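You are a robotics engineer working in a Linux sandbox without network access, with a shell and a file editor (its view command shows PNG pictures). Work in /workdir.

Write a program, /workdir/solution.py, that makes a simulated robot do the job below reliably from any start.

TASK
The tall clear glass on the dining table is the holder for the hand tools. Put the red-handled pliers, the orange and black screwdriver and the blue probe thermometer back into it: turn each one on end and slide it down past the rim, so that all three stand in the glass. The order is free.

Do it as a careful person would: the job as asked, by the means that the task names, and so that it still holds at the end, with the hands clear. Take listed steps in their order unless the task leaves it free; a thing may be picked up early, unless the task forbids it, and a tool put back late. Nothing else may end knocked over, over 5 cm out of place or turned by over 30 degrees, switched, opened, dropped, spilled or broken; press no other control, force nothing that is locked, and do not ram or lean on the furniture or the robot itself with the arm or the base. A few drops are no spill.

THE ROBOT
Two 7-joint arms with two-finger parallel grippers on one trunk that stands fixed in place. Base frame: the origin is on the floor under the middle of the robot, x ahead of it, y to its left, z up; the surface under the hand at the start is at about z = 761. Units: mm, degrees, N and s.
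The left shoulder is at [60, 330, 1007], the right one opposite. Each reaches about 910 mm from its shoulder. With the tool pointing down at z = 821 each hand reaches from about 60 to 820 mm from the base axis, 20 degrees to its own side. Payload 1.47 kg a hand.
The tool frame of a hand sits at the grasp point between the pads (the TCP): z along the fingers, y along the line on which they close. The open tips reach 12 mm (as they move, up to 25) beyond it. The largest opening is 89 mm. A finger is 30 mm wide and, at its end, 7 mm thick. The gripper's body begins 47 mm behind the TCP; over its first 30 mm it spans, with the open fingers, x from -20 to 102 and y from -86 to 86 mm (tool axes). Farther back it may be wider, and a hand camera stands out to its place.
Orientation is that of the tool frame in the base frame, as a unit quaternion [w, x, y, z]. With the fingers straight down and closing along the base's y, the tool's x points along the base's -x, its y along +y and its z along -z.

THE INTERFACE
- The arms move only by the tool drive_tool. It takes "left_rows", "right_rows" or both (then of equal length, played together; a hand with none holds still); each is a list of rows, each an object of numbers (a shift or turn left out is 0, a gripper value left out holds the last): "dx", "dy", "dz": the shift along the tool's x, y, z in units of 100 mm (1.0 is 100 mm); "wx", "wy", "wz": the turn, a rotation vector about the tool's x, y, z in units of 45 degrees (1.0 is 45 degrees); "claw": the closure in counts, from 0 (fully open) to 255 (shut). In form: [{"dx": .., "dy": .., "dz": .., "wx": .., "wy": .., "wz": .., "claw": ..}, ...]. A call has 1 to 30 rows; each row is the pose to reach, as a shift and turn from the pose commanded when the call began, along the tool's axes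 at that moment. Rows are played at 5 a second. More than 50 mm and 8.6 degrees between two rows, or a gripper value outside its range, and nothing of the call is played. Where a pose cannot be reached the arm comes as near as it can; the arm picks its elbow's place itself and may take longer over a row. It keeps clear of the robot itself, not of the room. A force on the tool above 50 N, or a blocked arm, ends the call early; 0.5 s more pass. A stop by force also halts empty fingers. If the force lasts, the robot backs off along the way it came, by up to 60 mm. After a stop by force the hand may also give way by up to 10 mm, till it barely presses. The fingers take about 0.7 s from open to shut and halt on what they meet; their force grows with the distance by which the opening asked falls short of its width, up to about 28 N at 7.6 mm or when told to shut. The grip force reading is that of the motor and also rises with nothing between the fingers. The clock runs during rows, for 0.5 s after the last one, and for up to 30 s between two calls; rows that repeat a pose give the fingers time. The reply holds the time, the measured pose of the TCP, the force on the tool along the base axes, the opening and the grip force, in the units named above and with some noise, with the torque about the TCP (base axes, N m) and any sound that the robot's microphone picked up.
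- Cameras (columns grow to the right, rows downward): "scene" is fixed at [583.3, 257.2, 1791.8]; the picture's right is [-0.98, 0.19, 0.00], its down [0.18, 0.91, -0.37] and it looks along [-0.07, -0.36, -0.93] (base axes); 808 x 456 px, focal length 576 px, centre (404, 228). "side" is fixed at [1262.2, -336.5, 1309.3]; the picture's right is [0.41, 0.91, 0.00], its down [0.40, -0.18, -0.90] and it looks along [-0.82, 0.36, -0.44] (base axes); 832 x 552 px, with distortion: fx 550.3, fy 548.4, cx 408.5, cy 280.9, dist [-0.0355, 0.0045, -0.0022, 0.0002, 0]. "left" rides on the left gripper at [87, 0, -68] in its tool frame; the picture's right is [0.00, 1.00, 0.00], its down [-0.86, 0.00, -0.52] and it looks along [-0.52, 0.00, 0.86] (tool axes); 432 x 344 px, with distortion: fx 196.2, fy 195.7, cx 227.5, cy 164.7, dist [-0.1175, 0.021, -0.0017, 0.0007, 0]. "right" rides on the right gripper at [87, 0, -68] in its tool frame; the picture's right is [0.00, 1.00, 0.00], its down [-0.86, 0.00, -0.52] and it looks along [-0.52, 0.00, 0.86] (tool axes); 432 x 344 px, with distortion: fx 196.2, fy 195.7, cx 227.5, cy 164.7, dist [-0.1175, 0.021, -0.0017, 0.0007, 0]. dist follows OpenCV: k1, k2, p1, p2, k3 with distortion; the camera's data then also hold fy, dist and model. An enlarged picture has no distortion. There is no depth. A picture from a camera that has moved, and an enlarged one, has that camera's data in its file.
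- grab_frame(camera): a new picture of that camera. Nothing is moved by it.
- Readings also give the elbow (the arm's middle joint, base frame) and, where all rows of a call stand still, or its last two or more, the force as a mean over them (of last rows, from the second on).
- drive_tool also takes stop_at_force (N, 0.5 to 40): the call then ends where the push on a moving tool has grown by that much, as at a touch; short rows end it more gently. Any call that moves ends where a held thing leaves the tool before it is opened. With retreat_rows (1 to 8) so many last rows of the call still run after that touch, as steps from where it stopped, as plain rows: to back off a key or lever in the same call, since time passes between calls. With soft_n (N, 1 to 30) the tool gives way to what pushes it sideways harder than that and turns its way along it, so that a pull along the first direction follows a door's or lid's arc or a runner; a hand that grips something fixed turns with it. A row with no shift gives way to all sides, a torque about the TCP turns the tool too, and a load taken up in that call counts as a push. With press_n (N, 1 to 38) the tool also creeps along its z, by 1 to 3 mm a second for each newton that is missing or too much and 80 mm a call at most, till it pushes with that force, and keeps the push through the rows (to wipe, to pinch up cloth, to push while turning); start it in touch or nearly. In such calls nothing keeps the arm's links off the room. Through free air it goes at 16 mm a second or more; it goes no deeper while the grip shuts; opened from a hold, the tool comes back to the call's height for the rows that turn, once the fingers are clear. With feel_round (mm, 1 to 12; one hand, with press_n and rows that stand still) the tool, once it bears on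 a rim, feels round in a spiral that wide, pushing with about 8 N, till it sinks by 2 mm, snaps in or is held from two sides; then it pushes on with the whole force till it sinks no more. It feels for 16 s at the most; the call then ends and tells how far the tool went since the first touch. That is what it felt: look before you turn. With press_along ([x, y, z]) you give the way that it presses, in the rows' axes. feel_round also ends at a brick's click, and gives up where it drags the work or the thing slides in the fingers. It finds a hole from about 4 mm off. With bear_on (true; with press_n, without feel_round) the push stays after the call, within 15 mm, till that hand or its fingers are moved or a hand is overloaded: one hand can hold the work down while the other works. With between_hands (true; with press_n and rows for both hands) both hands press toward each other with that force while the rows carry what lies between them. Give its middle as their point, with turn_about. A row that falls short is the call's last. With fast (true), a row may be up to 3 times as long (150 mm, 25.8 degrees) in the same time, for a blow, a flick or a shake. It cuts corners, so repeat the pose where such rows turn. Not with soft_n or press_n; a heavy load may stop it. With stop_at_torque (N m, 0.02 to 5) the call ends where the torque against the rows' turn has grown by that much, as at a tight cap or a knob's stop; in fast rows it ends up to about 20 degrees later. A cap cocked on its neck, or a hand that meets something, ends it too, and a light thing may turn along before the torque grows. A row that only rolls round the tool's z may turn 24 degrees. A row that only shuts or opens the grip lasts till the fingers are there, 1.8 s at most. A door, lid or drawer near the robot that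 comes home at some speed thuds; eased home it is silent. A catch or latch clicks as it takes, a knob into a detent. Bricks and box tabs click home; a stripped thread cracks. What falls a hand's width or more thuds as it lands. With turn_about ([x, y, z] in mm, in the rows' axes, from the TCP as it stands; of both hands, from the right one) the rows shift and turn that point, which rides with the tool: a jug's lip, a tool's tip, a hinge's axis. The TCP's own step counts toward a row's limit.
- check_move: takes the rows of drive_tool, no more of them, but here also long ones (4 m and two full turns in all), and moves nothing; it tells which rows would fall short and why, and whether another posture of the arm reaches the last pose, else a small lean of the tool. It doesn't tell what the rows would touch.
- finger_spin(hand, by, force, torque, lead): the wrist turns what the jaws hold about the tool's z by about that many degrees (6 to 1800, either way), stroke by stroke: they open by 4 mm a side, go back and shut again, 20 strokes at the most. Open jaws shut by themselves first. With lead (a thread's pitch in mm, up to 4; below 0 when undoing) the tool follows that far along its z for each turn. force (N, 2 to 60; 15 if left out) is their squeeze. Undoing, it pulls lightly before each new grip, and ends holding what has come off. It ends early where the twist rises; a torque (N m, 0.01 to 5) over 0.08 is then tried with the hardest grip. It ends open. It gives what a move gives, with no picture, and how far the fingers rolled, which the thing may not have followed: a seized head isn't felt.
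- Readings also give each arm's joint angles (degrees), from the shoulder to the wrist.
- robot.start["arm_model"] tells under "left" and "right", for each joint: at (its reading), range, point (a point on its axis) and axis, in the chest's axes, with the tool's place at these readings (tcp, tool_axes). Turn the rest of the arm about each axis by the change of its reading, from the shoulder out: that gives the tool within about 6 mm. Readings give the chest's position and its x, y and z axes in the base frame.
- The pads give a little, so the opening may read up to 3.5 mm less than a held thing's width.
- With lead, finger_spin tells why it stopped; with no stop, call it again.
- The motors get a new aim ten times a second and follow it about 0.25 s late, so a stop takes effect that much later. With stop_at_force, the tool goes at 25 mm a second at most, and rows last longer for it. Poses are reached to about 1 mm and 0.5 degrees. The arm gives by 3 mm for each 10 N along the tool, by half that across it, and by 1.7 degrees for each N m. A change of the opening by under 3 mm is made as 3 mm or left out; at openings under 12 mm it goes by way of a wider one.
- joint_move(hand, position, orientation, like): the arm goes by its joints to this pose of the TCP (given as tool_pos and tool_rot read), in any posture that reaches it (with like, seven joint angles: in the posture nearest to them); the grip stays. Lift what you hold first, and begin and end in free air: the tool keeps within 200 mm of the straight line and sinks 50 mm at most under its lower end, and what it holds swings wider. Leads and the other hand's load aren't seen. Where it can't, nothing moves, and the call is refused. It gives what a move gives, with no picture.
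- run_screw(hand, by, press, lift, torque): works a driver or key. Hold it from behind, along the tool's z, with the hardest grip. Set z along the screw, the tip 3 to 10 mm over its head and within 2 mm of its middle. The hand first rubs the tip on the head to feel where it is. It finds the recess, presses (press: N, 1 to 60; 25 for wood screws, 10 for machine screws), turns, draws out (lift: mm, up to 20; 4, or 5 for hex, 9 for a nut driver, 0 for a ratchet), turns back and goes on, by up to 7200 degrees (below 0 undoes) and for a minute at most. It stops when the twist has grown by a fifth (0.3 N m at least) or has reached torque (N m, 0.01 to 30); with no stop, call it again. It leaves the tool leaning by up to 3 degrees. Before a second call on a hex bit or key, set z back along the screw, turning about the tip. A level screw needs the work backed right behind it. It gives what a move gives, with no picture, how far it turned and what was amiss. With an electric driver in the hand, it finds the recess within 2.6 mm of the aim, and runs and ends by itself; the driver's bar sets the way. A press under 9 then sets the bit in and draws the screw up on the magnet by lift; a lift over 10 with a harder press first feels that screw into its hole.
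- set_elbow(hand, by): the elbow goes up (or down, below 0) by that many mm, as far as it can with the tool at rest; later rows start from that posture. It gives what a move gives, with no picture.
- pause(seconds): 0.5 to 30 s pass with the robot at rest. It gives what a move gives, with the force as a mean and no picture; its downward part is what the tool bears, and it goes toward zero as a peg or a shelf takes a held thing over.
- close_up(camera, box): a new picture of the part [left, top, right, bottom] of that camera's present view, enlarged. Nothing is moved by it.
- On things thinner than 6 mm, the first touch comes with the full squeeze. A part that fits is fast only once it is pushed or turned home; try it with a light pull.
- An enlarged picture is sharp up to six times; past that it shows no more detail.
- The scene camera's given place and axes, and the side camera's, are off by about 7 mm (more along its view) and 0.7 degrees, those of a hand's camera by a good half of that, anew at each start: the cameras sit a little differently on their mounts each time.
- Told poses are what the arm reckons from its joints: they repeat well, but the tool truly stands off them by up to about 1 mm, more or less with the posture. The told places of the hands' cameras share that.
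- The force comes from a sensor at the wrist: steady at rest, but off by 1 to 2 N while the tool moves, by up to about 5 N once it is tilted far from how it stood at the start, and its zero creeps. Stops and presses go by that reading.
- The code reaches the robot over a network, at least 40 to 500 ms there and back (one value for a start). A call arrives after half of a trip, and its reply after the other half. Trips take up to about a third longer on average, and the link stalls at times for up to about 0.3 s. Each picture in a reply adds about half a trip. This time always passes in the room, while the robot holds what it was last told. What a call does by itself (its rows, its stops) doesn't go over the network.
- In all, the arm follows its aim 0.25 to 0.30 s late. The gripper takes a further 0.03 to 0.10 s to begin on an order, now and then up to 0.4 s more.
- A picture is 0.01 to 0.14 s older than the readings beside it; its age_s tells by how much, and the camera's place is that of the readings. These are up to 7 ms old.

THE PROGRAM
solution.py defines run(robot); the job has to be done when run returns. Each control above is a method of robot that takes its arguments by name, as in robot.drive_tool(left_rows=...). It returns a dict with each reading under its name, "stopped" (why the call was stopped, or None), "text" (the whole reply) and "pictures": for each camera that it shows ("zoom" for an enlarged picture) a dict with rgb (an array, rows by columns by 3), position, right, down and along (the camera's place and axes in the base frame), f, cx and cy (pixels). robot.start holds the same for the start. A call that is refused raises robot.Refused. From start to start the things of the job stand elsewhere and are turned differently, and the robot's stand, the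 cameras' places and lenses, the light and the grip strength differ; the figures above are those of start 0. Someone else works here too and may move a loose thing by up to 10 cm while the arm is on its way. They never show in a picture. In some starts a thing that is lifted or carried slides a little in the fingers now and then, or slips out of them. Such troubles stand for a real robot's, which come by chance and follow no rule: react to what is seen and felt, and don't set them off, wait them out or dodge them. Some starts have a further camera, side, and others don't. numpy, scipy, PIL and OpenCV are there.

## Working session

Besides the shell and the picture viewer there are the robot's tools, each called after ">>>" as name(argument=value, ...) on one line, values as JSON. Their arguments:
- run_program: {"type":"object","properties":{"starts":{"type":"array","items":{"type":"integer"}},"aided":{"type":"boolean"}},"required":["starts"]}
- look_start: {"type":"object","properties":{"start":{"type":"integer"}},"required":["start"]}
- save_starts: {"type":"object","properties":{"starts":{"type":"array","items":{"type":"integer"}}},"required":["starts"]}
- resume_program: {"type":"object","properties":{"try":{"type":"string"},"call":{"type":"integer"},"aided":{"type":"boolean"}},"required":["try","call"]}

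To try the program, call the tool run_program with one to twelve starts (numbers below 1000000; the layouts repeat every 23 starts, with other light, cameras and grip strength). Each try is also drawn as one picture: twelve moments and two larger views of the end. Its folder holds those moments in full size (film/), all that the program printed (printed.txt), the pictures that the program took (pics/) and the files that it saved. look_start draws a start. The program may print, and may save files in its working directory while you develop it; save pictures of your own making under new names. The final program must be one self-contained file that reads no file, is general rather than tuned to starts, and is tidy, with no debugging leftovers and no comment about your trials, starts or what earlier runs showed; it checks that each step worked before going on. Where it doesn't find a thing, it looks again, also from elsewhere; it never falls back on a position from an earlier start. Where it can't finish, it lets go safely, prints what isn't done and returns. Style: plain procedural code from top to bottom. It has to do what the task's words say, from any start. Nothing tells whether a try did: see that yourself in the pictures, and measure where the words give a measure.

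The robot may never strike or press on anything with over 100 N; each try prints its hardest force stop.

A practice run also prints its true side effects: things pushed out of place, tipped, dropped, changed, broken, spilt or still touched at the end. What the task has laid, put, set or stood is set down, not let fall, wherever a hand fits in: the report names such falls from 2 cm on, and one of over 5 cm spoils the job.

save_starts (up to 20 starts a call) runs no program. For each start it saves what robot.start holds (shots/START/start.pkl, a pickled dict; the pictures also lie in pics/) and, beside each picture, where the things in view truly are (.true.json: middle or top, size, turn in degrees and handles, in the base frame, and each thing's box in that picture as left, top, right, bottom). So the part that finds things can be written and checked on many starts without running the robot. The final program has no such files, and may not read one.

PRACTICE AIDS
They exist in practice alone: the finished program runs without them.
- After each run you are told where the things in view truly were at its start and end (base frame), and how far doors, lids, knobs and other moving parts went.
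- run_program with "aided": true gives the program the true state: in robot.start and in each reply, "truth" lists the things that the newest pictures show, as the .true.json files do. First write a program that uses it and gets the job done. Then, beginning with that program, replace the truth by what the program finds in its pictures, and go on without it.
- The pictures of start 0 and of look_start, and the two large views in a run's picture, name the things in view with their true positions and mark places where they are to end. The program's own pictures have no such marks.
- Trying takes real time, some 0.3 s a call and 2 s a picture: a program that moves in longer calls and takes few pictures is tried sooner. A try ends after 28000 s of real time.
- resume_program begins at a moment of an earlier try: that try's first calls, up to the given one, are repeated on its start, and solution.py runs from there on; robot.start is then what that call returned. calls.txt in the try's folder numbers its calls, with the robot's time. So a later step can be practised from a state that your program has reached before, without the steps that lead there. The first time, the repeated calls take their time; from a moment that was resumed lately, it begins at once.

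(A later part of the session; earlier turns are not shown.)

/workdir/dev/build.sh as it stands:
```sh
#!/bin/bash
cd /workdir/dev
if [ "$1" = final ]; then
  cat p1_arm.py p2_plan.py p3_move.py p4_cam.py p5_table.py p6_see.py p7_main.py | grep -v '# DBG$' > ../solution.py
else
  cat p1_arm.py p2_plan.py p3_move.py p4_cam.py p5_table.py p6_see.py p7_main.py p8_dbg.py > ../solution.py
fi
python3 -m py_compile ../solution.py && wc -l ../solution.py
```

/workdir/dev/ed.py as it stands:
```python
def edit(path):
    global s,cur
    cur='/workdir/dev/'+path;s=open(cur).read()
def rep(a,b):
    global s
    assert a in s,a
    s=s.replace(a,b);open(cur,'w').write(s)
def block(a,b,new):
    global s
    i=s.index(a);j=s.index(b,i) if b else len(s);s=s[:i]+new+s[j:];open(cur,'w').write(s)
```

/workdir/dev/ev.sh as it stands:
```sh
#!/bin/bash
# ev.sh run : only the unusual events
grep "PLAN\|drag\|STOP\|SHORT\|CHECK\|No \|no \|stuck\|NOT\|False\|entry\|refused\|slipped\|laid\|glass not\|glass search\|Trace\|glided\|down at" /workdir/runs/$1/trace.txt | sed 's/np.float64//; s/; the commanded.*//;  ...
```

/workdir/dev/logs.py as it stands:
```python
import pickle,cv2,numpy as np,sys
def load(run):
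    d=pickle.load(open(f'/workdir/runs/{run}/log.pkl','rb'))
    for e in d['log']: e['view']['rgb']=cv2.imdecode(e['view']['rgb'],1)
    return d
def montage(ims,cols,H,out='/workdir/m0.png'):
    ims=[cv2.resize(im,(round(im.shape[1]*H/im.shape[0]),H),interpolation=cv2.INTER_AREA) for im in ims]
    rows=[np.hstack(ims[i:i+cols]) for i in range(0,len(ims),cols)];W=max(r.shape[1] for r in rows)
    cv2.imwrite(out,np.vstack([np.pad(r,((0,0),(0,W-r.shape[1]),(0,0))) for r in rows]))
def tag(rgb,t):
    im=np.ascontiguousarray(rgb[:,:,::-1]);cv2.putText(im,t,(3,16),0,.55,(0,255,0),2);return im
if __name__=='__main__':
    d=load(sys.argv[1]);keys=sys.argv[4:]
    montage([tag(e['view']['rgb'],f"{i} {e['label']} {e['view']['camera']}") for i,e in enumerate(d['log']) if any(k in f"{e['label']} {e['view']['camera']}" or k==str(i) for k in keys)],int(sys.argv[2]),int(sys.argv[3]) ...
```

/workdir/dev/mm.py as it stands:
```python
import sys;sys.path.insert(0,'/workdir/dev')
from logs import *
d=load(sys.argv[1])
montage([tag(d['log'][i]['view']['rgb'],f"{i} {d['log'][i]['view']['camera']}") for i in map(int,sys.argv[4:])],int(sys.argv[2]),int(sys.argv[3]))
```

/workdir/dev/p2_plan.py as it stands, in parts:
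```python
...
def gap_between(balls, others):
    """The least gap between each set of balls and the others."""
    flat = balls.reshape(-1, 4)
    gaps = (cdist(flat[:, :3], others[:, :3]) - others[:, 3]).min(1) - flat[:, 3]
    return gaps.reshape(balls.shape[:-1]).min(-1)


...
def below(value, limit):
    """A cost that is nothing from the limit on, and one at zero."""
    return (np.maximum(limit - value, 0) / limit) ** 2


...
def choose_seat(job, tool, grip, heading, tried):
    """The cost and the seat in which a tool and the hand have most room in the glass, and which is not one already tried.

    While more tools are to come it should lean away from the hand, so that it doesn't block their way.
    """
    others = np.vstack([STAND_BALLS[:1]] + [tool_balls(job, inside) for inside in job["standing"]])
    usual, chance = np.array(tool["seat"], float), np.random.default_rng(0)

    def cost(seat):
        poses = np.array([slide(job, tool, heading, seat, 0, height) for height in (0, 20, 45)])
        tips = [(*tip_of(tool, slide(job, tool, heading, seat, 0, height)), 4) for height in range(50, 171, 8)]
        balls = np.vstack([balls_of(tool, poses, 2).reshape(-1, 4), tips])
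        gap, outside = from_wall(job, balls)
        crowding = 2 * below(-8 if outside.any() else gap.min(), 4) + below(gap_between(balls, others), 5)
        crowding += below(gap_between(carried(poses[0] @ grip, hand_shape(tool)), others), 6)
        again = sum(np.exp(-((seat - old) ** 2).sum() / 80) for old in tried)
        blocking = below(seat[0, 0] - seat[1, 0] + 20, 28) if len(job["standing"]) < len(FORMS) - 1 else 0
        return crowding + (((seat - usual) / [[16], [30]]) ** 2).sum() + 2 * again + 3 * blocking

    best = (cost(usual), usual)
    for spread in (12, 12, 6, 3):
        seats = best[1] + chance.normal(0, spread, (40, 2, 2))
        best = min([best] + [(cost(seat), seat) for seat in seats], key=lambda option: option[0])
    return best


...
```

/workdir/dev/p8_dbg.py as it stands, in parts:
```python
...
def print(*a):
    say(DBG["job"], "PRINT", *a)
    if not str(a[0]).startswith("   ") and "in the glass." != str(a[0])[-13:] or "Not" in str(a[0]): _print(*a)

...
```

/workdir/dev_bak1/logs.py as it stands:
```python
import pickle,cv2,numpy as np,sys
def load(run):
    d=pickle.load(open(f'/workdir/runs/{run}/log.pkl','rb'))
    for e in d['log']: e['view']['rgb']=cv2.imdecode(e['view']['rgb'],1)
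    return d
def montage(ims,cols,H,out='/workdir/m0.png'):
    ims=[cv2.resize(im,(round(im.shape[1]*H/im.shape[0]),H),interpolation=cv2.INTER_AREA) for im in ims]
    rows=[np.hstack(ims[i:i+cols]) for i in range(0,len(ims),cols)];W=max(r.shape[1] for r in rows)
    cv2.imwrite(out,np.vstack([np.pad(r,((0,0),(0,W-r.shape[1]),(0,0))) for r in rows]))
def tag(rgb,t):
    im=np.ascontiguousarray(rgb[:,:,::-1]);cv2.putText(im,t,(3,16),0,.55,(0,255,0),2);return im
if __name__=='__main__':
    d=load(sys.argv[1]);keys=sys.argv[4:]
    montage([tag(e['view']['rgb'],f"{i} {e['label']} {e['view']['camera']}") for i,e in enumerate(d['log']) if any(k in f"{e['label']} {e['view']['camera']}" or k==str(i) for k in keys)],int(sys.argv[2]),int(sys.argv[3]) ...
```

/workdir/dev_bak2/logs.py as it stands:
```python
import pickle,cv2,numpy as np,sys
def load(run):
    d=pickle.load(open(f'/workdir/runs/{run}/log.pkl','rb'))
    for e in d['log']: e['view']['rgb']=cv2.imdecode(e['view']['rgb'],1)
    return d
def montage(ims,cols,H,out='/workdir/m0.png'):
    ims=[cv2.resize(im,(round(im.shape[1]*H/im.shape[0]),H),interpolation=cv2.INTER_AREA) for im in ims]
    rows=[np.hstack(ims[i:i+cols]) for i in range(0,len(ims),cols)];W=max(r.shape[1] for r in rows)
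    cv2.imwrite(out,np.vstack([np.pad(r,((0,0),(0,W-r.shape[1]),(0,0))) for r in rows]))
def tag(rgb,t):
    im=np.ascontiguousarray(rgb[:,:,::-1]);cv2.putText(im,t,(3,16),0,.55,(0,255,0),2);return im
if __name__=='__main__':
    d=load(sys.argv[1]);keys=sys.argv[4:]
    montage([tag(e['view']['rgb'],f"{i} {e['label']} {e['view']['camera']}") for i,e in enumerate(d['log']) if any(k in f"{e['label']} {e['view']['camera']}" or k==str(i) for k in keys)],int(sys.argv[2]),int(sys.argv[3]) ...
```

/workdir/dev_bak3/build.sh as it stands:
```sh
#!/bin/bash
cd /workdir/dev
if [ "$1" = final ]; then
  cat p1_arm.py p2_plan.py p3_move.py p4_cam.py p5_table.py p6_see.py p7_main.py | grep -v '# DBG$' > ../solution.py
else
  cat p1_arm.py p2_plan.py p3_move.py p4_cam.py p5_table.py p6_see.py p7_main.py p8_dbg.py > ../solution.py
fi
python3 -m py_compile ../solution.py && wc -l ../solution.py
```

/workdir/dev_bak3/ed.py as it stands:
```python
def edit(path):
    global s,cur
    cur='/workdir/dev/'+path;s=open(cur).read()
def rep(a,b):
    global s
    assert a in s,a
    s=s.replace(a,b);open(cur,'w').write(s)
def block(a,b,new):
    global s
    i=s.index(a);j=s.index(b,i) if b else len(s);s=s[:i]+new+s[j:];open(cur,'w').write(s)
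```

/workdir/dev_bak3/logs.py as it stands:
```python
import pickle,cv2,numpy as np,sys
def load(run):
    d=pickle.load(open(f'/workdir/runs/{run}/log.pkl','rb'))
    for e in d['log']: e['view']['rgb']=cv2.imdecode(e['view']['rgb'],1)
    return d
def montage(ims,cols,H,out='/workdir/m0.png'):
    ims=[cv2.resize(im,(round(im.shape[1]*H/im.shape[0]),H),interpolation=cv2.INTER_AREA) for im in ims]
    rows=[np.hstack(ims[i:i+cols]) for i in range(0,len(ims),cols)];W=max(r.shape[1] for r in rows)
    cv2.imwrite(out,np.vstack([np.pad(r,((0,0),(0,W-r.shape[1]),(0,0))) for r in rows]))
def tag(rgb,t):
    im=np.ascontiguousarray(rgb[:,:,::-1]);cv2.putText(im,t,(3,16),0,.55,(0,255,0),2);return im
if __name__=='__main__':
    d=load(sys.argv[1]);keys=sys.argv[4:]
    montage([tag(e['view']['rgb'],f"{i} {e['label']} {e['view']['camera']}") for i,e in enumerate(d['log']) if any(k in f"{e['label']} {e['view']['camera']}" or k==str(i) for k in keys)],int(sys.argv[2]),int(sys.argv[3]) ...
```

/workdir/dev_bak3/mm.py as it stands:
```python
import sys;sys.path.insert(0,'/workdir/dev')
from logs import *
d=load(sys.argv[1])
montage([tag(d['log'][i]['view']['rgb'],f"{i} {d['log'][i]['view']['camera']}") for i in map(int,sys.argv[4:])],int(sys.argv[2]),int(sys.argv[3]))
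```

View /workdir/m0.png

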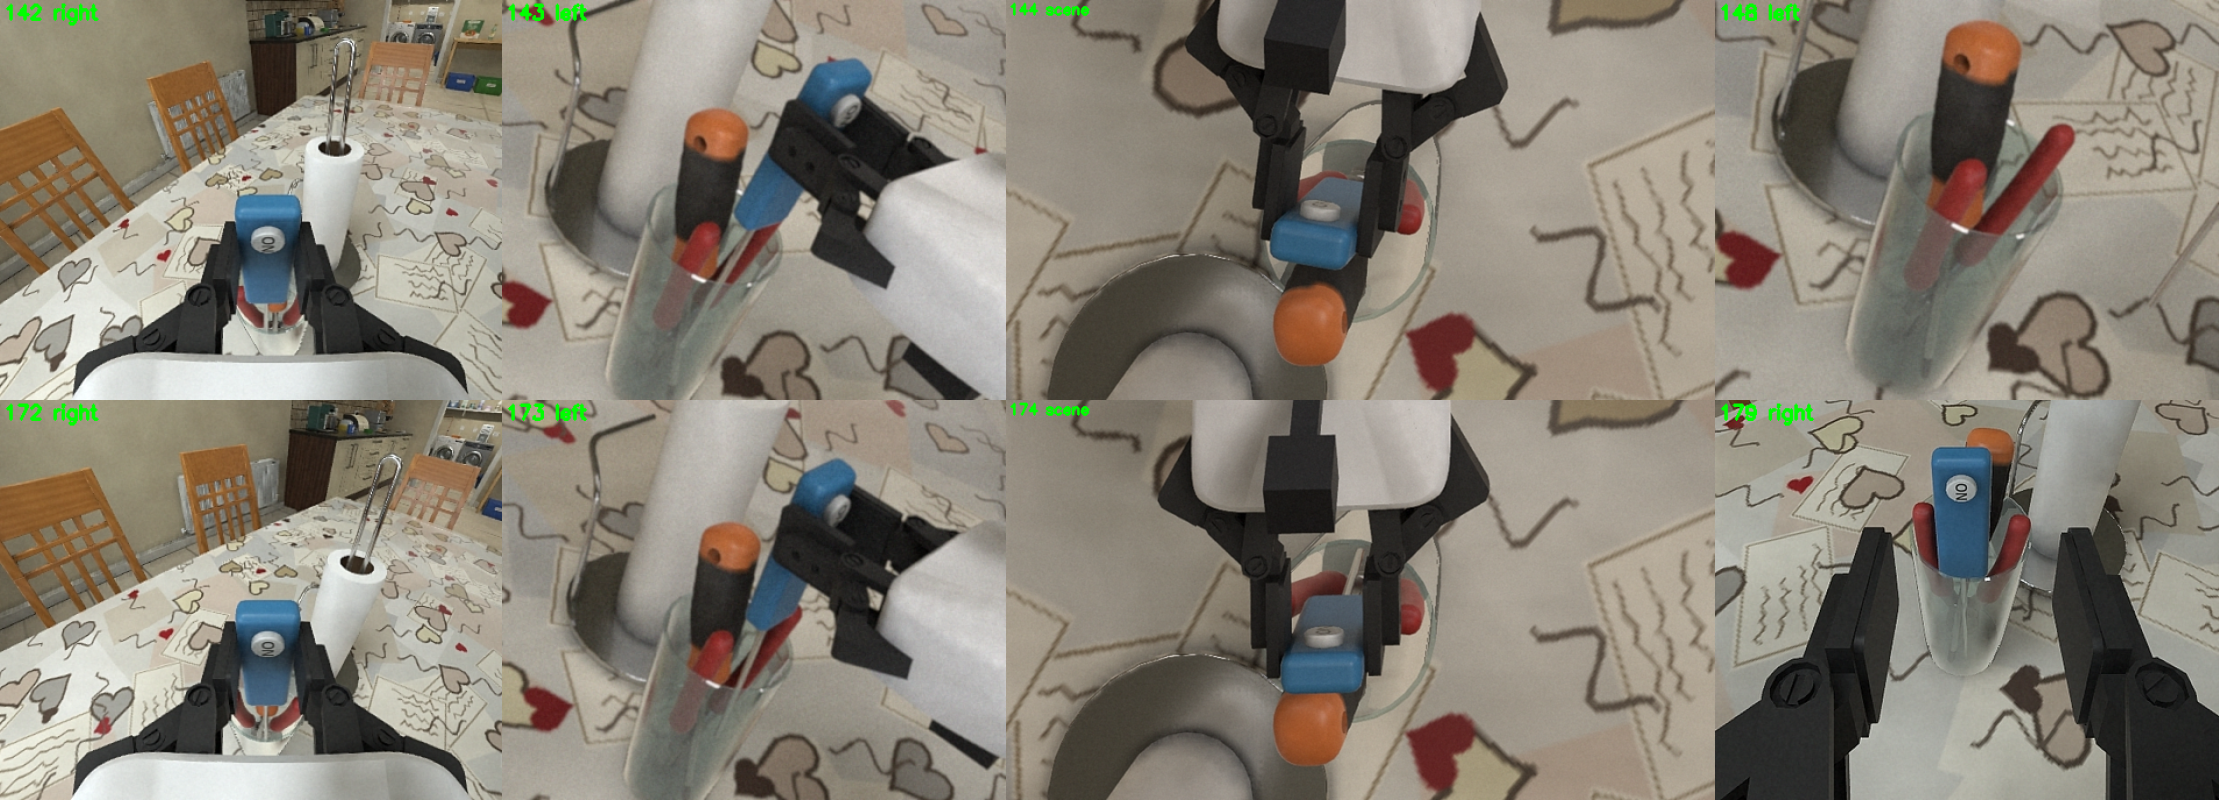

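```bash
cd /workdir/dev; cat > /tmp/e.py <<'E'
exec(open('/workdir/dev/ed.py').read())
edit('p2_plan.py')
rep('''    While more tools are to come it should lean away from the hand, so that it doesn't block their way.
''','''    While more tools are to come it should lean away from the hand, so that it doesn't block their way.
    Every second attempt keeps farther from the wall, in case the tool had caught on the rim.
''')
rep('''        crowding = 2 * below(-8 if outside.any() else gap.min(), 4) + below(gap_between(balls, others), 5)
''','''        crowding = 2 * below(-8 if outside.any() else gap.min() - 4 * (len(tried) % 2), 4) + below(gap_between(balls, others), 5)
''')
E
python3 /tmp/e.py; ./build.sh
```

```text
1867 ../solution.py
```

>>> run_program(starts=[127,128,129,130,131,132,133,134,135,136,137,145])

```text
start 127: the program ran to its end; ended at 324 s after 251 calls; force stops 0; side effects: none; picture: runs/017_start127/film.png
truly, at the start (base frame, mm): probe thermometer middle [543.0, -6.0, 769.0], turned -144.0 degrees; pint glass middle [761.0, -81.0, 836.0], turned -1.0 degrees; pliers middle [410.0, -175.0, 769.0], turned -121.0 degrees; cross screwdriver middle [829.0, 300.0, 776.0], turned 58.0 degrees; probe thermometer button middle [617.0, 48.0, 779.0], slid to -0.0 (shut 0.0, open 3.0)
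truly, at the end (base frame, mm): probe thermometer middle [742.0, -74.0, 877.0], turned 36.0 degrees; pint glass middle [761.0, -81.0, 836.0], turned -1.0 degrees; pliers middle [761.0, -69.0, 856.0], turned -48.0 degrees; cross screwdriver middle [777.0, -80.0, 872.0], turned 177.0 degrees; probe thermometer button middle [727.0, -74.0, 968.0], slid to -0.0 (shut 0.0, open 3.0)
truly, parts that move: probe thermometer button slides from 0 (shut) to 3 (open) mm: -0 at the start, -0 to -0 on the way, -0 at the end
The pliers slipped out of the fingers.
The screwdriver slipped out of the fingers.
The screwdriver slipped out of the fingers.
joint_move was refused: it found no way there; nothing moved
robot time 322 s, real 632 s, 118 pictures

start 128: the program ran to its end; ended at 253 s after 227 calls; force stops 0; side effects: none; picture: runs/017_start128/film.png
truly, at the start (base frame, mm): probe thermometer middle [587.0, 45.0, 769.0], turned -171.0 degrees; pint glass middle [738.0, -49.0, 836.0], turned 62.0 degrees; pliers middle [611.0, -217.0, 769.0], turned 61.0 degrees; cross screwdriver middle [828.0, 227.0, 776.0], turned 140.0 degrees
truly, at the end (base frame, mm): probe thermometer middle [721.0, -39.0, 877.0], turned 38.0 degrees; pint glass middle [737.0, -49.0, 836.0], turned 62.0 degrees; pliers middle [752.0, -44.0, 856.0], turned -168.0 degrees; cross screwdriver middle [733.0, -49.0, 872.0], turned 130.0 degrees; probe thermometer button middle [705.0, -40.0, 967.0], slid to -0.0 (shut 0.0, open 3.0)
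truly, parts that move: probe thermometer button slides from 0 (shut) to 3 (open) mm: -0 at the start, -0 to -0 on the way, -0 at the end
robot time 252 s, real 536 s, 112 pictures

start 129: the program ran to its end; ended at 244 s after 219 calls; force stops 0; side effects: none; picture: runs/017_start129/film.png
truly, at the start (base frame, mm): probe thermometer middle [541.0, 47.0, 769.0], turned 122.0 degrees; pint glass middle [749.0, -100.0, 836.0], turned -81.0 degrees; pliers middle [474.0, -106.0, 769.0], turned -165.0 degrees; cross screwdriver middle [728.0, 212.0, 776.0], turned 119.0 degrees
truly, at the end (base frame, mm): probe thermometer middle [732.0, -104.0, 877.0], turned 100.0 degrees; pint glass middle [749.0, -100.0, 836.0], turned -81.0 degrees; pliers middle [747.0, -89.0, 856.0], turned -45.0 degrees; cross screwdriver middle [751.0, -100.0, 869.0], turned -165.0 degrees; probe thermometer button middle [724.0, -114.0, 968.0], slid to -0.0 (shut 0.0, open 3.0)
truly, parts that move: probe thermometer button slides from 0 (shut) to 3 (open) mm: -0 at the start, -0 to -0 on the way, -0 at the end
robot time 243 s, real 534 s, 110 pictures

start 130: the program ran to its end; ended at 234 s after 210 calls; force stops 0; side effects: none; picture: runs/017_start130/film.png
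truly, at the start (base frame, mm): probe thermometer middle [324.0, 424.0, 769.0], turned 85.0 degrees; pint glass middle [546.0, 508.0, 836.0], turned 138.0 degrees; pliers middle [371.0, 99.0, 769.0], turned 120.0 degrees; cross screwdriver middle [404.0, 741.0, 776.0], turned 85.0 degrees; probe thermometer button middle [315.0, 333.0, 779.0], slid to -0.0 (shut 0.0, open 3.0)
truly, at the end (base frame, mm): probe thermometer middle [542.0, 492.0, 876.0], turned 172.0 degrees; pint glass middle [546.0, 508.0, 836.0], turned 138.0 degrees; pliers middle [534.0, 509.0, 856.0], turned 25.0 degrees; cross screwdriver middle [546.0, 510.0, 869.0], turned -119.0 degrees; probe thermometer button middle [550.0, 484.0, 967.0], slid to -0.0 (shut 0.0, open 3.0)
truly, parts that move: probe thermometer button slides from 0 (shut) to 3 (open) mm: -0 at the start, -0 to -0 on the way, -0 at the end
joint_move was refused: it found no way there; nothing moved
joint_move was refused: it found no way there; nothing moved
joint_move was refused: it found no way there; nothing moved
robot time 233 s, real 494 s, 103 pictures

start 131: the program ran to its end; ended at 291 s after 247 calls; force stops 0; side effects: none; picture: runs/017_start131/film.png
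truly, at the start (base frame, mm): probe thermometer middle [675.0, 42.0, 769.0], turned -47.0 degrees; pint glass middle [899.0, -41.0, 836.0], turned -155.0 degrees; pliers middle [399.0, -256.0, 769.0], turned 78.0 degrees; cross screwdriver middle [902.0, 312.0, 776.0], turned 54.0 degrees
truly, at the end (base frame, mm): probe thermometer middle [884.0, -46.0, 877.0], turned 134.0 degrees; pint glass middle [899.0, -41.0, 836.0], turned -155.0 degrees; pliers middle [895.0, -36.0, 855.0], turned -63.0 degrees; cross screwdriver middle [912.0, -36.0, 872.0], turned -120.0 degrees; probe thermometer button middle [877.0, -51.0, 969.0], slid to -0.0 (shut 0.0, open 3.0); kitchen roll middle [1034.0, -309.0, 878.0], turned 45.0 degrees; kitchen roll holder middle [1041.0, -312.0, 930.0], turned 45.0 degrees
truly, parts that move: probe thermometer button slides from 0 (shut) to 3 (open) mm: -0 at the start, -0 to -0 on the way, -0 at the end
robot time 290 s, real 623 s, 123 pictures

start 132: the program ran to its end; ended at 246 s after 223 calls; force stops 0; side effects: none; picture: runs/017_start132/film.png
truly, at the start (base frame, mm): probe thermometer middle [743.0, -29.0, 769.0], turned 12.0 degrees; pint glass middle [921.0, -212.0, 836.0], turned 59.0 degrees; pliers middle [529.0, -97.0, 769.0], turned -47.0 degrees; cross screwdriver middle [825.0, 290.0, 776.0], turned -111.0 degrees
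truly, at the end (base frame, mm): probe thermometer middle [904.0, -216.0, 877.0], turned 90.0 degrees; pint glass middle [921.0, -212.0, 836.0], turned 59.0 degrees; pliers middle [918.0, -200.0, 856.0], turned -27.0 degrees; cross screwdriver middle [923.0, -212.0, 869.0], turned -156.0 degrees; probe thermometer button middle [894.0, -226.0, 968.0], slid to -0.0 (shut 0.0, open 3.0); kitchen roll middle [998.0, -344.0, 878.0], turned 45.0 degrees; kitchen roll holder middle [1006.0, -348.0, 930.0], turned 45.0 degrees
truly, parts that move: probe thermometer button slides from 0 (shut) to 3 (open) mm: -0 at the start, -0 to -0 on the way, -0 at the end
robot time 246 s, real 540 s, 115 pictures

start 133: the program ran to its end; ended at 454 s after 276 calls; force stops 0; side effects: none; picture: runs/017_start133/film.png
truly, at the start (base frame, mm): probe thermometer middle [578.0, 89.0, 769.0], turned 156.0 degrees; pint glass middle [870.0, -123.0, 836.0], turned 85.0 degrees; pliers middle [493.0, -213.0, 769.0], turned 108.0 degrees; cross screwdriver middle [868.0, 278.0, 776.0], turned 68.0 degrees
truly, at the end (base frame, mm): probe thermometer middle [856.0, -127.0, 876.0], turned 92.0 degrees; pint glass middle [870.0, -123.0, 836.0], turned 85.0 degrees; pliers middle [868.0, -111.0, 856.0], turned -25.0 degrees; cross screwdriver middle [872.0, -122.0, 869.0], turned -178.0 degrees; probe thermometer button middle [847.0, -135.0, 968.0], slid to -0.0 (shut 0.0, open 3.0); kitchen roll middle [998.0, -344.0, 878.0], turned 45.0 degrees; kitchen roll holder middle [1006.0, -348.0, 930.0], turned 45.0 degrees
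truly, parts that move: probe thermometer button slides from 0 (shut) to 3 (open) mm: -0 at the start, -0 to -0 on the way, -0 at the end
The pliers slipped out of the fingers.
robot time 450 s, real 891 s, 142 pictures

start 134: the program ran to its end; ended at 262 s after 230 calls; force stops 0; side effects: none; picture: runs/017_start134/film.png
truly, at the start (base frame, mm): probe thermometer middle [471.0, -61.0, 769.0], turned 31.0 degrees; pint glass middle [795.0, -33.0, 836.0], turned -17.0 degrees; pliers middle [431.0, -232.0, 769.0], turned 40.0 degrees; cross screwdriver middle [747.0, 195.0, 776.0], turned 116.0 degrees; probe thermometer button middle [393.0, -108.0, 779.0], slid to -0.0 (shut 0.0, open 3.0)
truly, at the end (base frame, mm): probe thermometer middle [776.0, -33.0, 877.0], turned 67.0 degrees; pint glass middle [795.0, -34.0, 836.0], turned -17.0 degrees; pliers middle [794.0, -21.0, 856.0], turned -39.0 degrees; cross screwdriver middle [797.0, -33.0, 869.0], turned 174.0 degrees; probe thermometer button middle [762.0, -39.0, 968.0], slid to -0.0 (shut 0.0, open 3.0)
truly, parts that move: probe thermometer button slides from 0 (shut) to 3 (open) mm: -0 at the start, -0 to -0 on the way, -0 at the end
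robot time 261 s, real 561 s, 118 pictures

start 135: the program ran to its end; ended at 284 s after 242 calls; force stops 0; side effects: none; picture: runs/017_start135/film.png
truly, at the start (base frame, mm): probe thermometer middle [647.0, 145.0, 769.0], turned 72.0 degrees; pint glass middle [789.0, 96.0, 836.0], turned -25.0 degrees; pliers middle [466.0, -163.0, 769.0], turned 17.0 degrees; cross screwdriver middle [813.0, 290.0, 776.0], turned -93.0 degrees
truly, at the end (base frame, mm): probe thermometer middle [773.0, 84.0, 877.0], turned 111.0 degrees; pint glass middle [789.0, 96.0, 836.0], turned -25.0 degrees; pliers middle [780.0, 103.0, 856.0], turned 0.0 degrees; cross screwdriver middle [791.0, 96.0, 869.0], turned -141.0 degrees; probe thermometer button middle [769.0, 67.0, 967.0], slid to -0.0 (shut 0.0, open 3.0)
truly, parts that move: probe thermometer button slides from 0 (shut) to 3 (open) mm: -0 at the start, -0 to -0 on the way, -0 at the end
The pliers slipped out of the fingers.
robot time 283 s, real 603 s, 121 pictures

start 136: the program ran to its end; ended at 313 s after 227 calls; force stops 0; side effects: none; picture: runs/017_start136/film.png
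truly, at the start (base frame, mm): probe thermometer middle [685.0, 153.0, 769.0], turned 68.0 degrees; pint glass middle [754.0, -1.0, 836.0], turned 53.0 degrees; pliers middle [465.0, -182.0, 769.0], turned -98.0 degrees; cross screwdriver middle [786.0, 276.0, 776.0], turned 135.0 degrees
truly, at the end (base frame, mm): probe thermometer middle [734.0, 5.0, 877.0], turned 52.0 degrees; pint glass middle [754.0, -1.0, 836.0], turned 53.0 degrees; pliers middle [755.0, 12.0, 856.0], turned -47.0 degrees; cross screwdriver middle [756.0, 0.0, 869.0], turned 166.0 degrees; probe thermometer button middle [719.0, 1.0, 968.0], slid to -0.0 (shut 0.0, open 3.0)
truly, parts that move: probe thermometer button slides from 0 (shut) to 3 (open) mm: -0 at the start, -0 to -0 on the way, -0 at the end
joint_move was refused: it found no way there; nothing moved
joint_move was refused: it found no way there; nothing moved
robot time 311 s, real 644 s, 111 pictures

start 137: the program ran to its end; ended at 363 s after 260 calls; force stops 0; side effects: none; picture: runs/017_start137/film.png
truly, at the start (base frame, mm): probe thermometer middle [696.0, 14.0, 769.0], turned -134.0 degrees; pint glass middle [823.0, -9.0, 836.0], turned -51.0 degrees; pliers middle [388.0, -128.0, 769.0], turned -150.0 degrees; cross screwdriver middle [831.0, 220.0, 776.0], turned 74.0 degrees
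truly, at the end (base frame, mm): probe thermometer middle [804.0, -9.0, 877.0], turned 76.0 degrees; pint glass middle [823.0, -9.0, 836.0], turned -51.0 degrees; pliers middle [821.0, 2.0, 856.0], turned -33.0 degrees; cross screwdriver middle [825.0, -8.0, 869.0], turned -175.0 degrees; probe thermometer button middle [791.0, -18.0, 967.0], slid to -0.0 (shut 0.0, open 3.0)
truly, parts that move: probe thermometer button slides from 0 (shut) to 3 (open) mm: -0 at the start, -0 to -0 on the way, -0 at the end
robot time 360 s, real 723 s, 132 pictures

start 145: the program ran to its end; ended at 981 s after 758 calls; force stops 0; side effects: none; picture: runs/017_start145/film.png
truly, at the start (base frame, mm): probe thermometer middle [503.0, -32.0, 769.0], turned -138.0 degrees; pint glass middle [923.0, -207.0, 836.0], turned -10.0 degrees; pliers middle [362.0, -197.0, 769.0], turned -49.0 degrees; cross screwdriver middle [801.0, -15.0, 776.0], turned -147.0 degrees
truly, at the end (base frame, mm): probe thermometer middle [897.0, -212.0, 877.0], turned -69.0 degrees; pint glass middle [915.0, -218.0, 836.0], turned 15.0 degrees; pliers middle [916.0, -206.0, 856.0], turned -90.0 degrees; cross screwdriver middle [912.0, -228.0, 871.0], turned 86.0 degrees; probe thermometer button middle [884.0, -195.0, 966.0], slid to -0.0 (shut 0.0, open 3.0); kitchen roll middle [1034.0, -309.0, 878.0], turned 45.0 degrees; kitchen roll holder middle [1041.0, -312.0, 930.0], turned 45.0 degrees
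truly, parts that move: probe thermometer button slides from 0 (shut) to 3 (open) mm: -0 at the start, -0 to -0 on the way, -0 at the end
The screwdriver slipped out of the fingers.
The screwdriver slipped out of the fingers.
The screwdriver slipped out of the fingers.
The thermometer slipped out of the fingers.
robot time 979 s, real 2206 s, 395 pictures
```

```bash
cd /workdir; W=110 dev/ev.sh 017_start145 | cut -c1-100
```

```text
  18.1 [8] PLAN pliers right (2, -1) 1.7 direct
  62.3 [21] entry 0 [11. -1.  3. -0.] back 0.0 lowest 5.0 crowding 0.08
  81.9 [30] down at 5.9 lowest 6.0
  88.8 [36] PLAN screwdriver right (50.0, -40, 0) 4.0 detour
 109.9 [43] PLAN screwdriver right (50.0, -50, 0) 4.6 detour
 133.2 [47] STOP row 7 (right hand): the held thing left the tool
 134.9 [47] The screwdriver slipped out of the fingers.
 138.1 [53] NOT STANDING screwdriver [19 -3  0] [3 2 4]
 138.1 [53] PLAN screwdriver right (50.0, -40, 10) 4.6 detour
 164.0 [57] STOP row 9 (right hand): the held thing left the tool
 165.6 [57] The screwdriver slipped out of the fingers.
 168.9 [63] NOT STANDING screwdriver [20  4  0] [9 0 0]
 168.9 [63] PLAN screwdriver right (50.0, -50, 10) 5.0 detour
 193.3 [67] STOP row 7 (right hand): the held thing left the tool
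 195.0 [67] The screwdriver slipped out of the fingers.
 198.3 [73] NOT STANDING screwdriver [20 -5  0] [ 3  0 10]
 198.3 [73] lying screwdriver search False (0.26, 0) False
 222.8 [81] NOT STANDING screwdriver [ 3 12  0] [0 0 7]
 222.8 [81] PLAN screwdriver right (50.0, -50, 0) 5.1 detour
 269.1 [96] STOP row 12 (right hand): force
 270.7 [96] laid screwdriver gap -3.2
 274.9 [101] PLAN screwdriver right (20, 1) 0.4 direct
 316.4 [114] entry 0 [ -8.  -8. -17.   8.] back 0.0 lowest 0.0 crowding 0.98
 337.0 [123] STOP row 11 (right hand): force
 338.7 [123] down at 0.8 lowest 0.0
 345.5 [129] PLAN thermometer right (10, -1) 1.2 direct
 378.2 [142] entry -10 [-24.  -1. -12.   7.] back 0.0 lowest 0.0 crowding 6.47
 392.8 [148] STOP row 9 (right hand): force
 394.6 [148] stuck at 87
 406.4 [154] entry -20 [-22.   0.  -0.   2.] back 0.15 lowest 0.0 crowding 12.02
 421.1 [160] STOP row 10 (right hand): force
 422.8 [160] stuck at 84
 434.3 [166] entry -20 [-22.   3. -10.  14.] back 0.15 lowest 0.0 crowding 7.28
 453.6 [175] STOP row 4 (right hand): force
 455.2 [175] down at 27.3 lowest 0.0
 474.1 [181] entry 30 [-42.  16. -28.  13.] back 0.0 lowest 0.0 crowding 21.28
 492.5 [190] STOP row 3 (right hand): force
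 494.1 [190] stuck at 60
 513.6 [196] entry -20 [-22.  -0. -22.  -6.] back 0.0 lowest 0.0 crowding 3.85
 531.3 [205] STOP row 5 (right hand): force
 533.0 [205] down at 26.4 lowest 0.0
 558.3 [213] STOP row 13 (right hand): force
 560.0 [213] laid thermometer gap -0.4
 564.3 [218] PLAN thermometer right (20, 1) 0.7 direct
 598.3 [230] entry -10 [-23.   0. -14.   2.] back 0.0 lowest 0.0 crowding 4.06
 617.5 [239] STOP row 5 (right hand): force
 619.1 [239] down at 25.5 lowest 0.0
 636.6 [244] entry -20 [-14.   2. -16.  11.] back 0.15 lowest 0.0 crowding 4.74
 654.1 [253] STOP row 4 (right hand): force
 655.8 [253] stuck at 54
 668.2 [258] entry -10 [-17.   7. -19.   6.] back 0.0 lowest 0.0 crowding 3.93
 684.3 [267] STOP row 6 (right hand): force
 685.9 [267] stuck at 48
 697.0 [272] entry -10 [-13.   7.  -5.   2.] back 0.0 lowest 0.0 crowding 5.72
 709.6 [278] STOP row 11 (right hand): force
 711.3 [278] stuck at 74
 723.6 [283] entry -10 [-20.   6. -24.  -5.] back 0.0 lowest 0.0 crowding 3.24
 741.0 [292] STOP row 4 (right hand): force
 742.7 [292] down at 27.7 lowest 0.0
 769.8 [300] STOP row 12 (right hand): force
 771.4 [300] laid thermometer gap -0.1
 775.4 [305] PLAN thermometer right (20, 1) 1.0 direct
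 795.3 [309] STOP row 7 (right hand): the held thing left the tool
 797.0 [309] The thermometer slipped out of the fingers.
 800.3 [315] NOT STANDING thermometer [ 8 17  0] [0 0 0]
 800.3 [315] PLAN thermometer right (10, 1) 1.1 direct
 830.8 [327] entry -10 [-23.   1. -19.  -4.] back 0.0 lowest 0.0 crowding 3.06
 848.0 [336] STOP row 5 (right hand): force
 849.6 [336] down at 25.8 lowest 0.0
 861.9 [341] entry -10 [-19.   1. -12.  11.] back 0.0 lowest 0.0 crowding 5.66
 876.6 [350] STOP row 3 (right hand): force
 878.3 [350] stuck at 65
 890.7 [355] entry -10 [-21.   3.  -4.   1.] back 0.0 lowest 0.0 crowding 3.01
 904.1 [361] STOP row 13 (right hand): force
 905.8 [361] stuck at 64
 916.5 [366] entry -10 [-19.   0. -16.   9.] back 0.0 lowest 0.0 crowding 7.7
 934.9 [375] STOP row 3 (right hand): force
 936.6 [375] down at 8.8 lowest 0.0
 950.1 [380] entry -10 [-22.   0. -23.  -5.] back 0.0 lowest 0.0 crowding 4.57
 970.7 [389] STOP row 8 (right hand): force
 972.4 [389] down at 3.9 lowest 0.0
```

```bash
cd /workdir; grep "stands\| glass \[" runs/017_start145/trace.txt | awk '$1<560' | awk '{k=$3 $4; if(k!=l[$3]||1) print}' | sed -n '1,6p;10,34p' | cut -c1-90; python3 dev/mm.py 017_start145 4 380 99 121 127 128 146 147 173 174
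```

```text
  18.1 [8] glass [ 919.1 -205.9] [71 50 87] table 761.7 middle [ 618.3 -113.9  761.7]
  66.8 [24] glass [ 0 54 55] [ 919.2 -206.1]
  70.7 [27] glass [ 0 60 58] [ 919.2 -206.1]
  74.9 [30] glass [16 46 64] [ 919.2 -206.1]
  88.8 [36] stands pliers [ 2  4 -2] [76 63 89]
 109.9 [43] stands pliers [ 2  3 -2] [76 88]
 222.8 [81] stands pliers [ 4  1 -1] [51 29 91]
 274.9 [101] stands pliers [ 2  4 -2] [76 89]
 316.4 [114] stands pliers [ 2  4 -1] [76 44 87]
 321.3 [117] glass [ 0 55 59] [ 919.9 -206.4]
 325.1 [120] glass [ 2 58 63] [ 919.9 -206.4]
 329.2 [123] glass [19 58 67] [ 919.9 -206.4]
 345.5 [129] stands pliers [11  3 -1] [39 22 54]
 345.5 [129] stands screwdriver [-13   9   1] [76 39 75]
 378.2 [142] stands pliers [11  1 -3] [38  0 51]
 378.2 [142] stands screwdriver [-14   9   0] [72  0 82]
 383.5 [145] glass [25 46 59] [ 919.8 -205.8]
 389.3 [148] glass [45 50 63] [ 919.8 -205.8]
 406.4 [154] stands pliers [12  5 -1] [39  7 51]
 406.4 [154] stands screwdriver [-13  12   2] [73 21 83]
 411.8 [157] glass [ 8 50 65] [ 919.5 -206.9]
 417.6 [160] glass [31 52 56] [ 919.5 -206.9]
 434.3 [166] stands pliers [ 3  4 -1] [48 11 50]
 434.3 [166] stands screwdriver [-4 15  0] [79 34 80]
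 439.4 [169] glass [ 9 50 38] [ 919.6 -206.4]
 445.2 [172] glass [29 53 45] [ 919.6 -206.4]
 449.2 [175] glass [38 50 50] [ 919.6 -206.4]
 474.1 [181] stands pliers [15 11 -1] [46  0 49]
 474.1 [181] stands screwdriver [-2 27  1] [76 24 83]
 480.2 [184] glass [40 45 53] [ 917.8 -207. ]
 486.1 [187] glass [39 50 55] [ 917.8 -207. ]
```

View /workdir/m0.png

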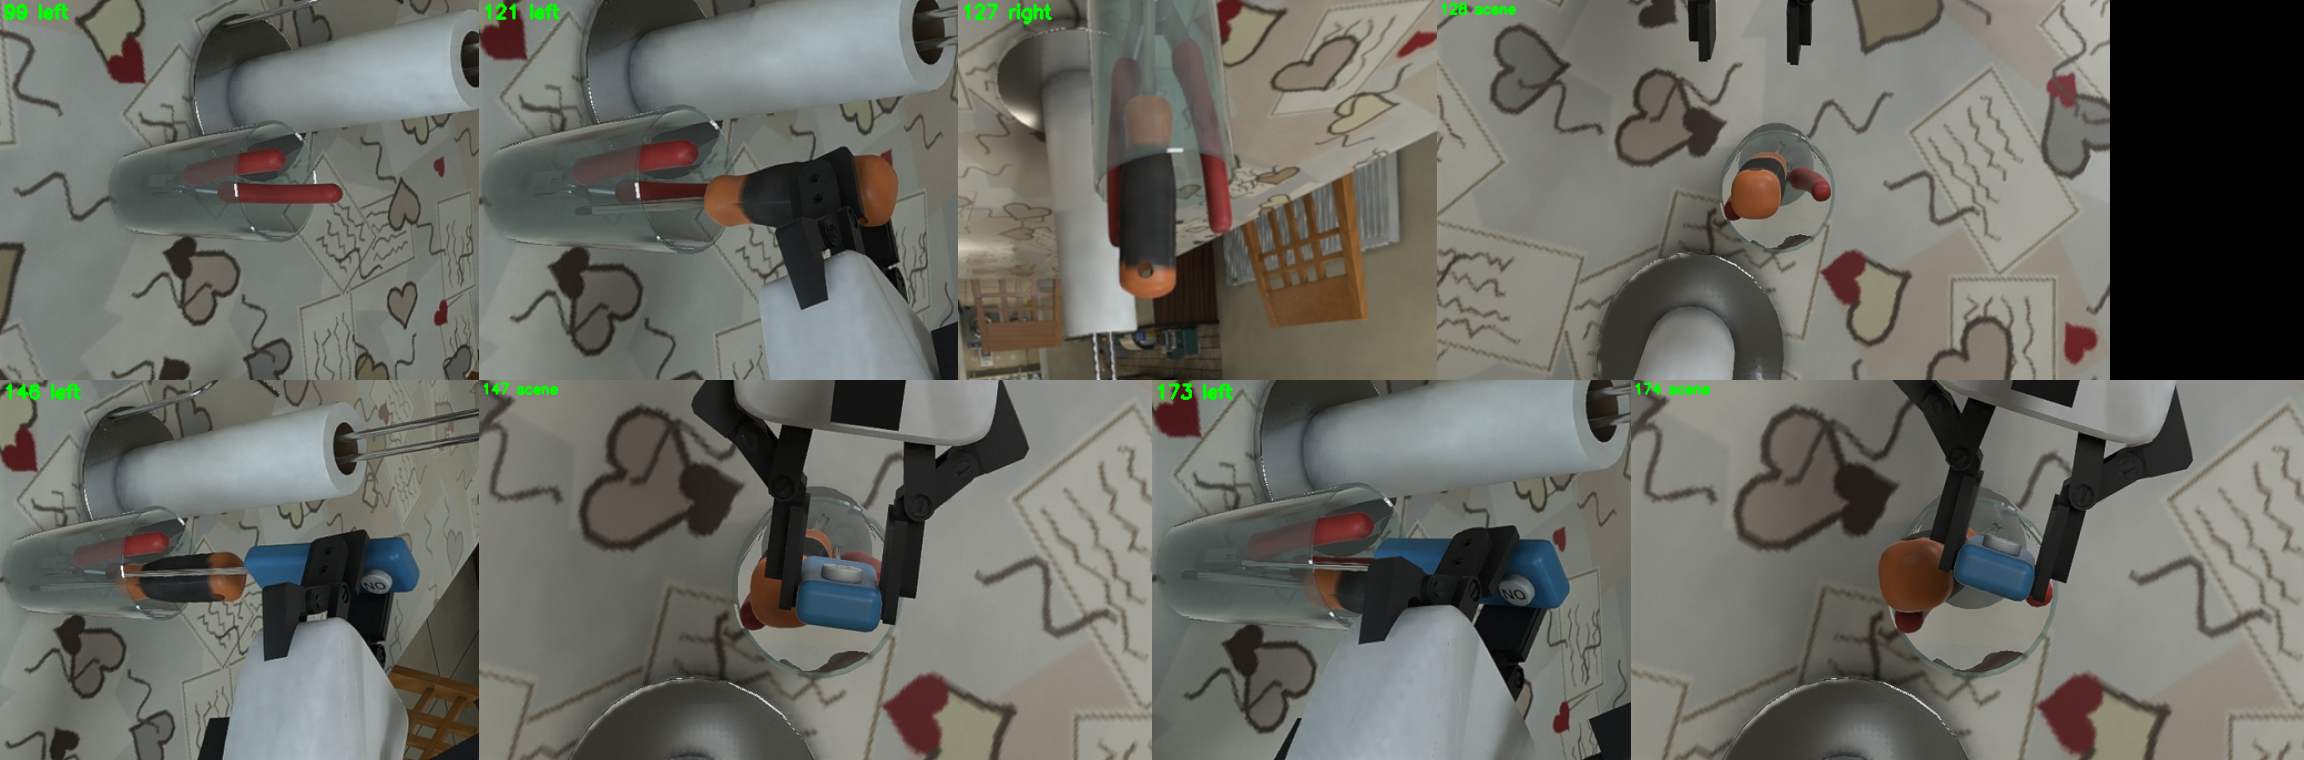

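```bash
cd /workdir; cat > dev/seats.py <<'E'
import glob,re,sys
rows=[]
for f in sorted(sum([glob.glob(f'/workdir/runs/{p}*/trace.txt') for p in sys.argv[1:]],[])):
    cur=None;E={'pliers':[],'screwdriver':[],'thermometer':[]}
    for l in open(f):
        m=re.search(r'PLAN (\w+)',l)
        if m: cur=m.group(1)
        m=re.search(r'entry (-?\d+) \[(.*?)\].*crowding ([\d.]+)',l)
        if m: E[cur].append((int(m.group(1)),[int(float(x)) for x in m.group(2).split()],round(float(m.group(3)),1)))
    if E['screwdriver'] and E['thermometer']: rows.append((E['screwdriver'][-1][1][0]-E['screwdriver'][-1][1][2],f.split('/')[-2][:3]+'_'+f.split('start')[1].split('/')[0],E['screwdriver'][-1],[len(E[k]) for k in E],E['thermometer'][0][2]))
for r in sorted(rows): print(r[1],*r[2],r[3],r[4])
E
python3 dev/seats.py 011 012 016 017
```

```text
011_7 20 [-14, 3, -16, 5] 1.8 [1, 1, 1] 0.0
016_125 10 [-9, 1, -11, 2] 0.9 [1, 2, 1] 0.1
017_131 20 [12, -10, 9, -10] 1.8 [1, 1, 2] 0.9
017_127 -10 [15, 7, 11, 5] 1.5 [1, 1, 1] 0.2
012_2 0 [16, 3, 11, -13] 1.9 [1, 1, 1] 2.5
011_15 0 [-10, 1, -16, -2] 1.0 [1, 1, 1] 0.0
017_128 0 [-4, -3, -10, 4] 0.4 [1, 1, 1] 2.2
011_16 40 [-2, 1, -9, 7] 2.1 [1, 1, 1] 0.2
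017_145 0 [-8, -8, -17, 8] 1.0 [1, 1, 15] 6.5
012_9 -10 [-4, 5, -16, -13] 5.0 [1, 1, 1] 0.7
016_117 -20 [3, 5, -12, -12] 1.0 [1, 1, 1] 0.8
016_119 -10 [3, 8, -16, -8] 1.6 [1, 1, 1] 0.0
017_129 -10 [9, 8, -10, -12] 1.7 [1, 1, 1] 0.0
017_130 0 [3, 7, -18, 2] 0.6 [1, 1, 1] 0.4
012_21 -10 [4, 3, -18, -12] 1.5 [1, 1, 1] 1.7
012_11 0 [10, 12, -13, -13] 3.5 [1, 1, 1] 0.0
016_120 -10 [10, 8, -16, -14] 2.5 [1, 1, 1] 0.0
011_13 0 [14, 6, -13, -18] 2.1 [1, 1, 1] 0.0
016_115 -10 [8, 7, -19, -11] 1.2 [1, 1, 1] 0.9
016_122 10 [9, -5, -18, 10] 1.5 [1, 1, 3] 1.1
016_124 0 [8, 7, -19, -11] 1.0 [1, 1, 2] 0.2
016_118 10 [10, -7, -18, 10] 1.4 [1, 1, 1] 0.4
012_20 -10 [9, 7, -20, -6] 1.1 [1, 1, 1] 0.1
012_6 -10 [10, 7, -19, -7] 1.6 [1, 1, 1] 0.1
016_123 0 [9, 4, -20, -4] 1.4 [1, 1, 1] 0.4
017_133 -10 [10, 7, -19, -7] 1.1 [1, 1, 2] 2.2
011_19 0 [10, -2, -20, -2] 1.0 [1, 1, 1] 0.1
011_6 -10 [11, 7, -20, -7] 1.4 [1, 1, 1] 0.1
017_135 0 [11, 7, -20, -7] 1.2 [1, 1, 1] 0.1
011_22 -10 [11, 5, -21, -9] 1.4 [1, 1, 1] 0.1
012_1 0 [10, -1, -22, -5] 0.9 [1, 1, 1] 1.4
016_116 10 [13, 4, -19, -2] 1.2 [1, 1, 1] 0.8
016_126 0 [13, 4, -19, -2] 2.1 [1, 1, 1] 0.2
017_132 10 [12, 9, -20, -11] 2.2 [1, 1, 1] 0.0
017_137 0 [13, 4, -19, -2] 1.9 [1, 1, 1] 0.2
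011_18 -10 [13, 2, -20, -4] 1.5 [1, 1, 1] 0.1
016_121 -10 [12, 6, -21, -6] 1.2 [1, 1, 1] 0.1
017_134 -10 [15, 1, -20, -11] 2.6 [1, 1, 1] 0.1
011_14 0 [15, 6, -22, -7] 2.3 [1, 1, 1] 0.1
017_136 0 [14, 8, -23, 3] 2.3 [1, 1, 1] 1.1
```

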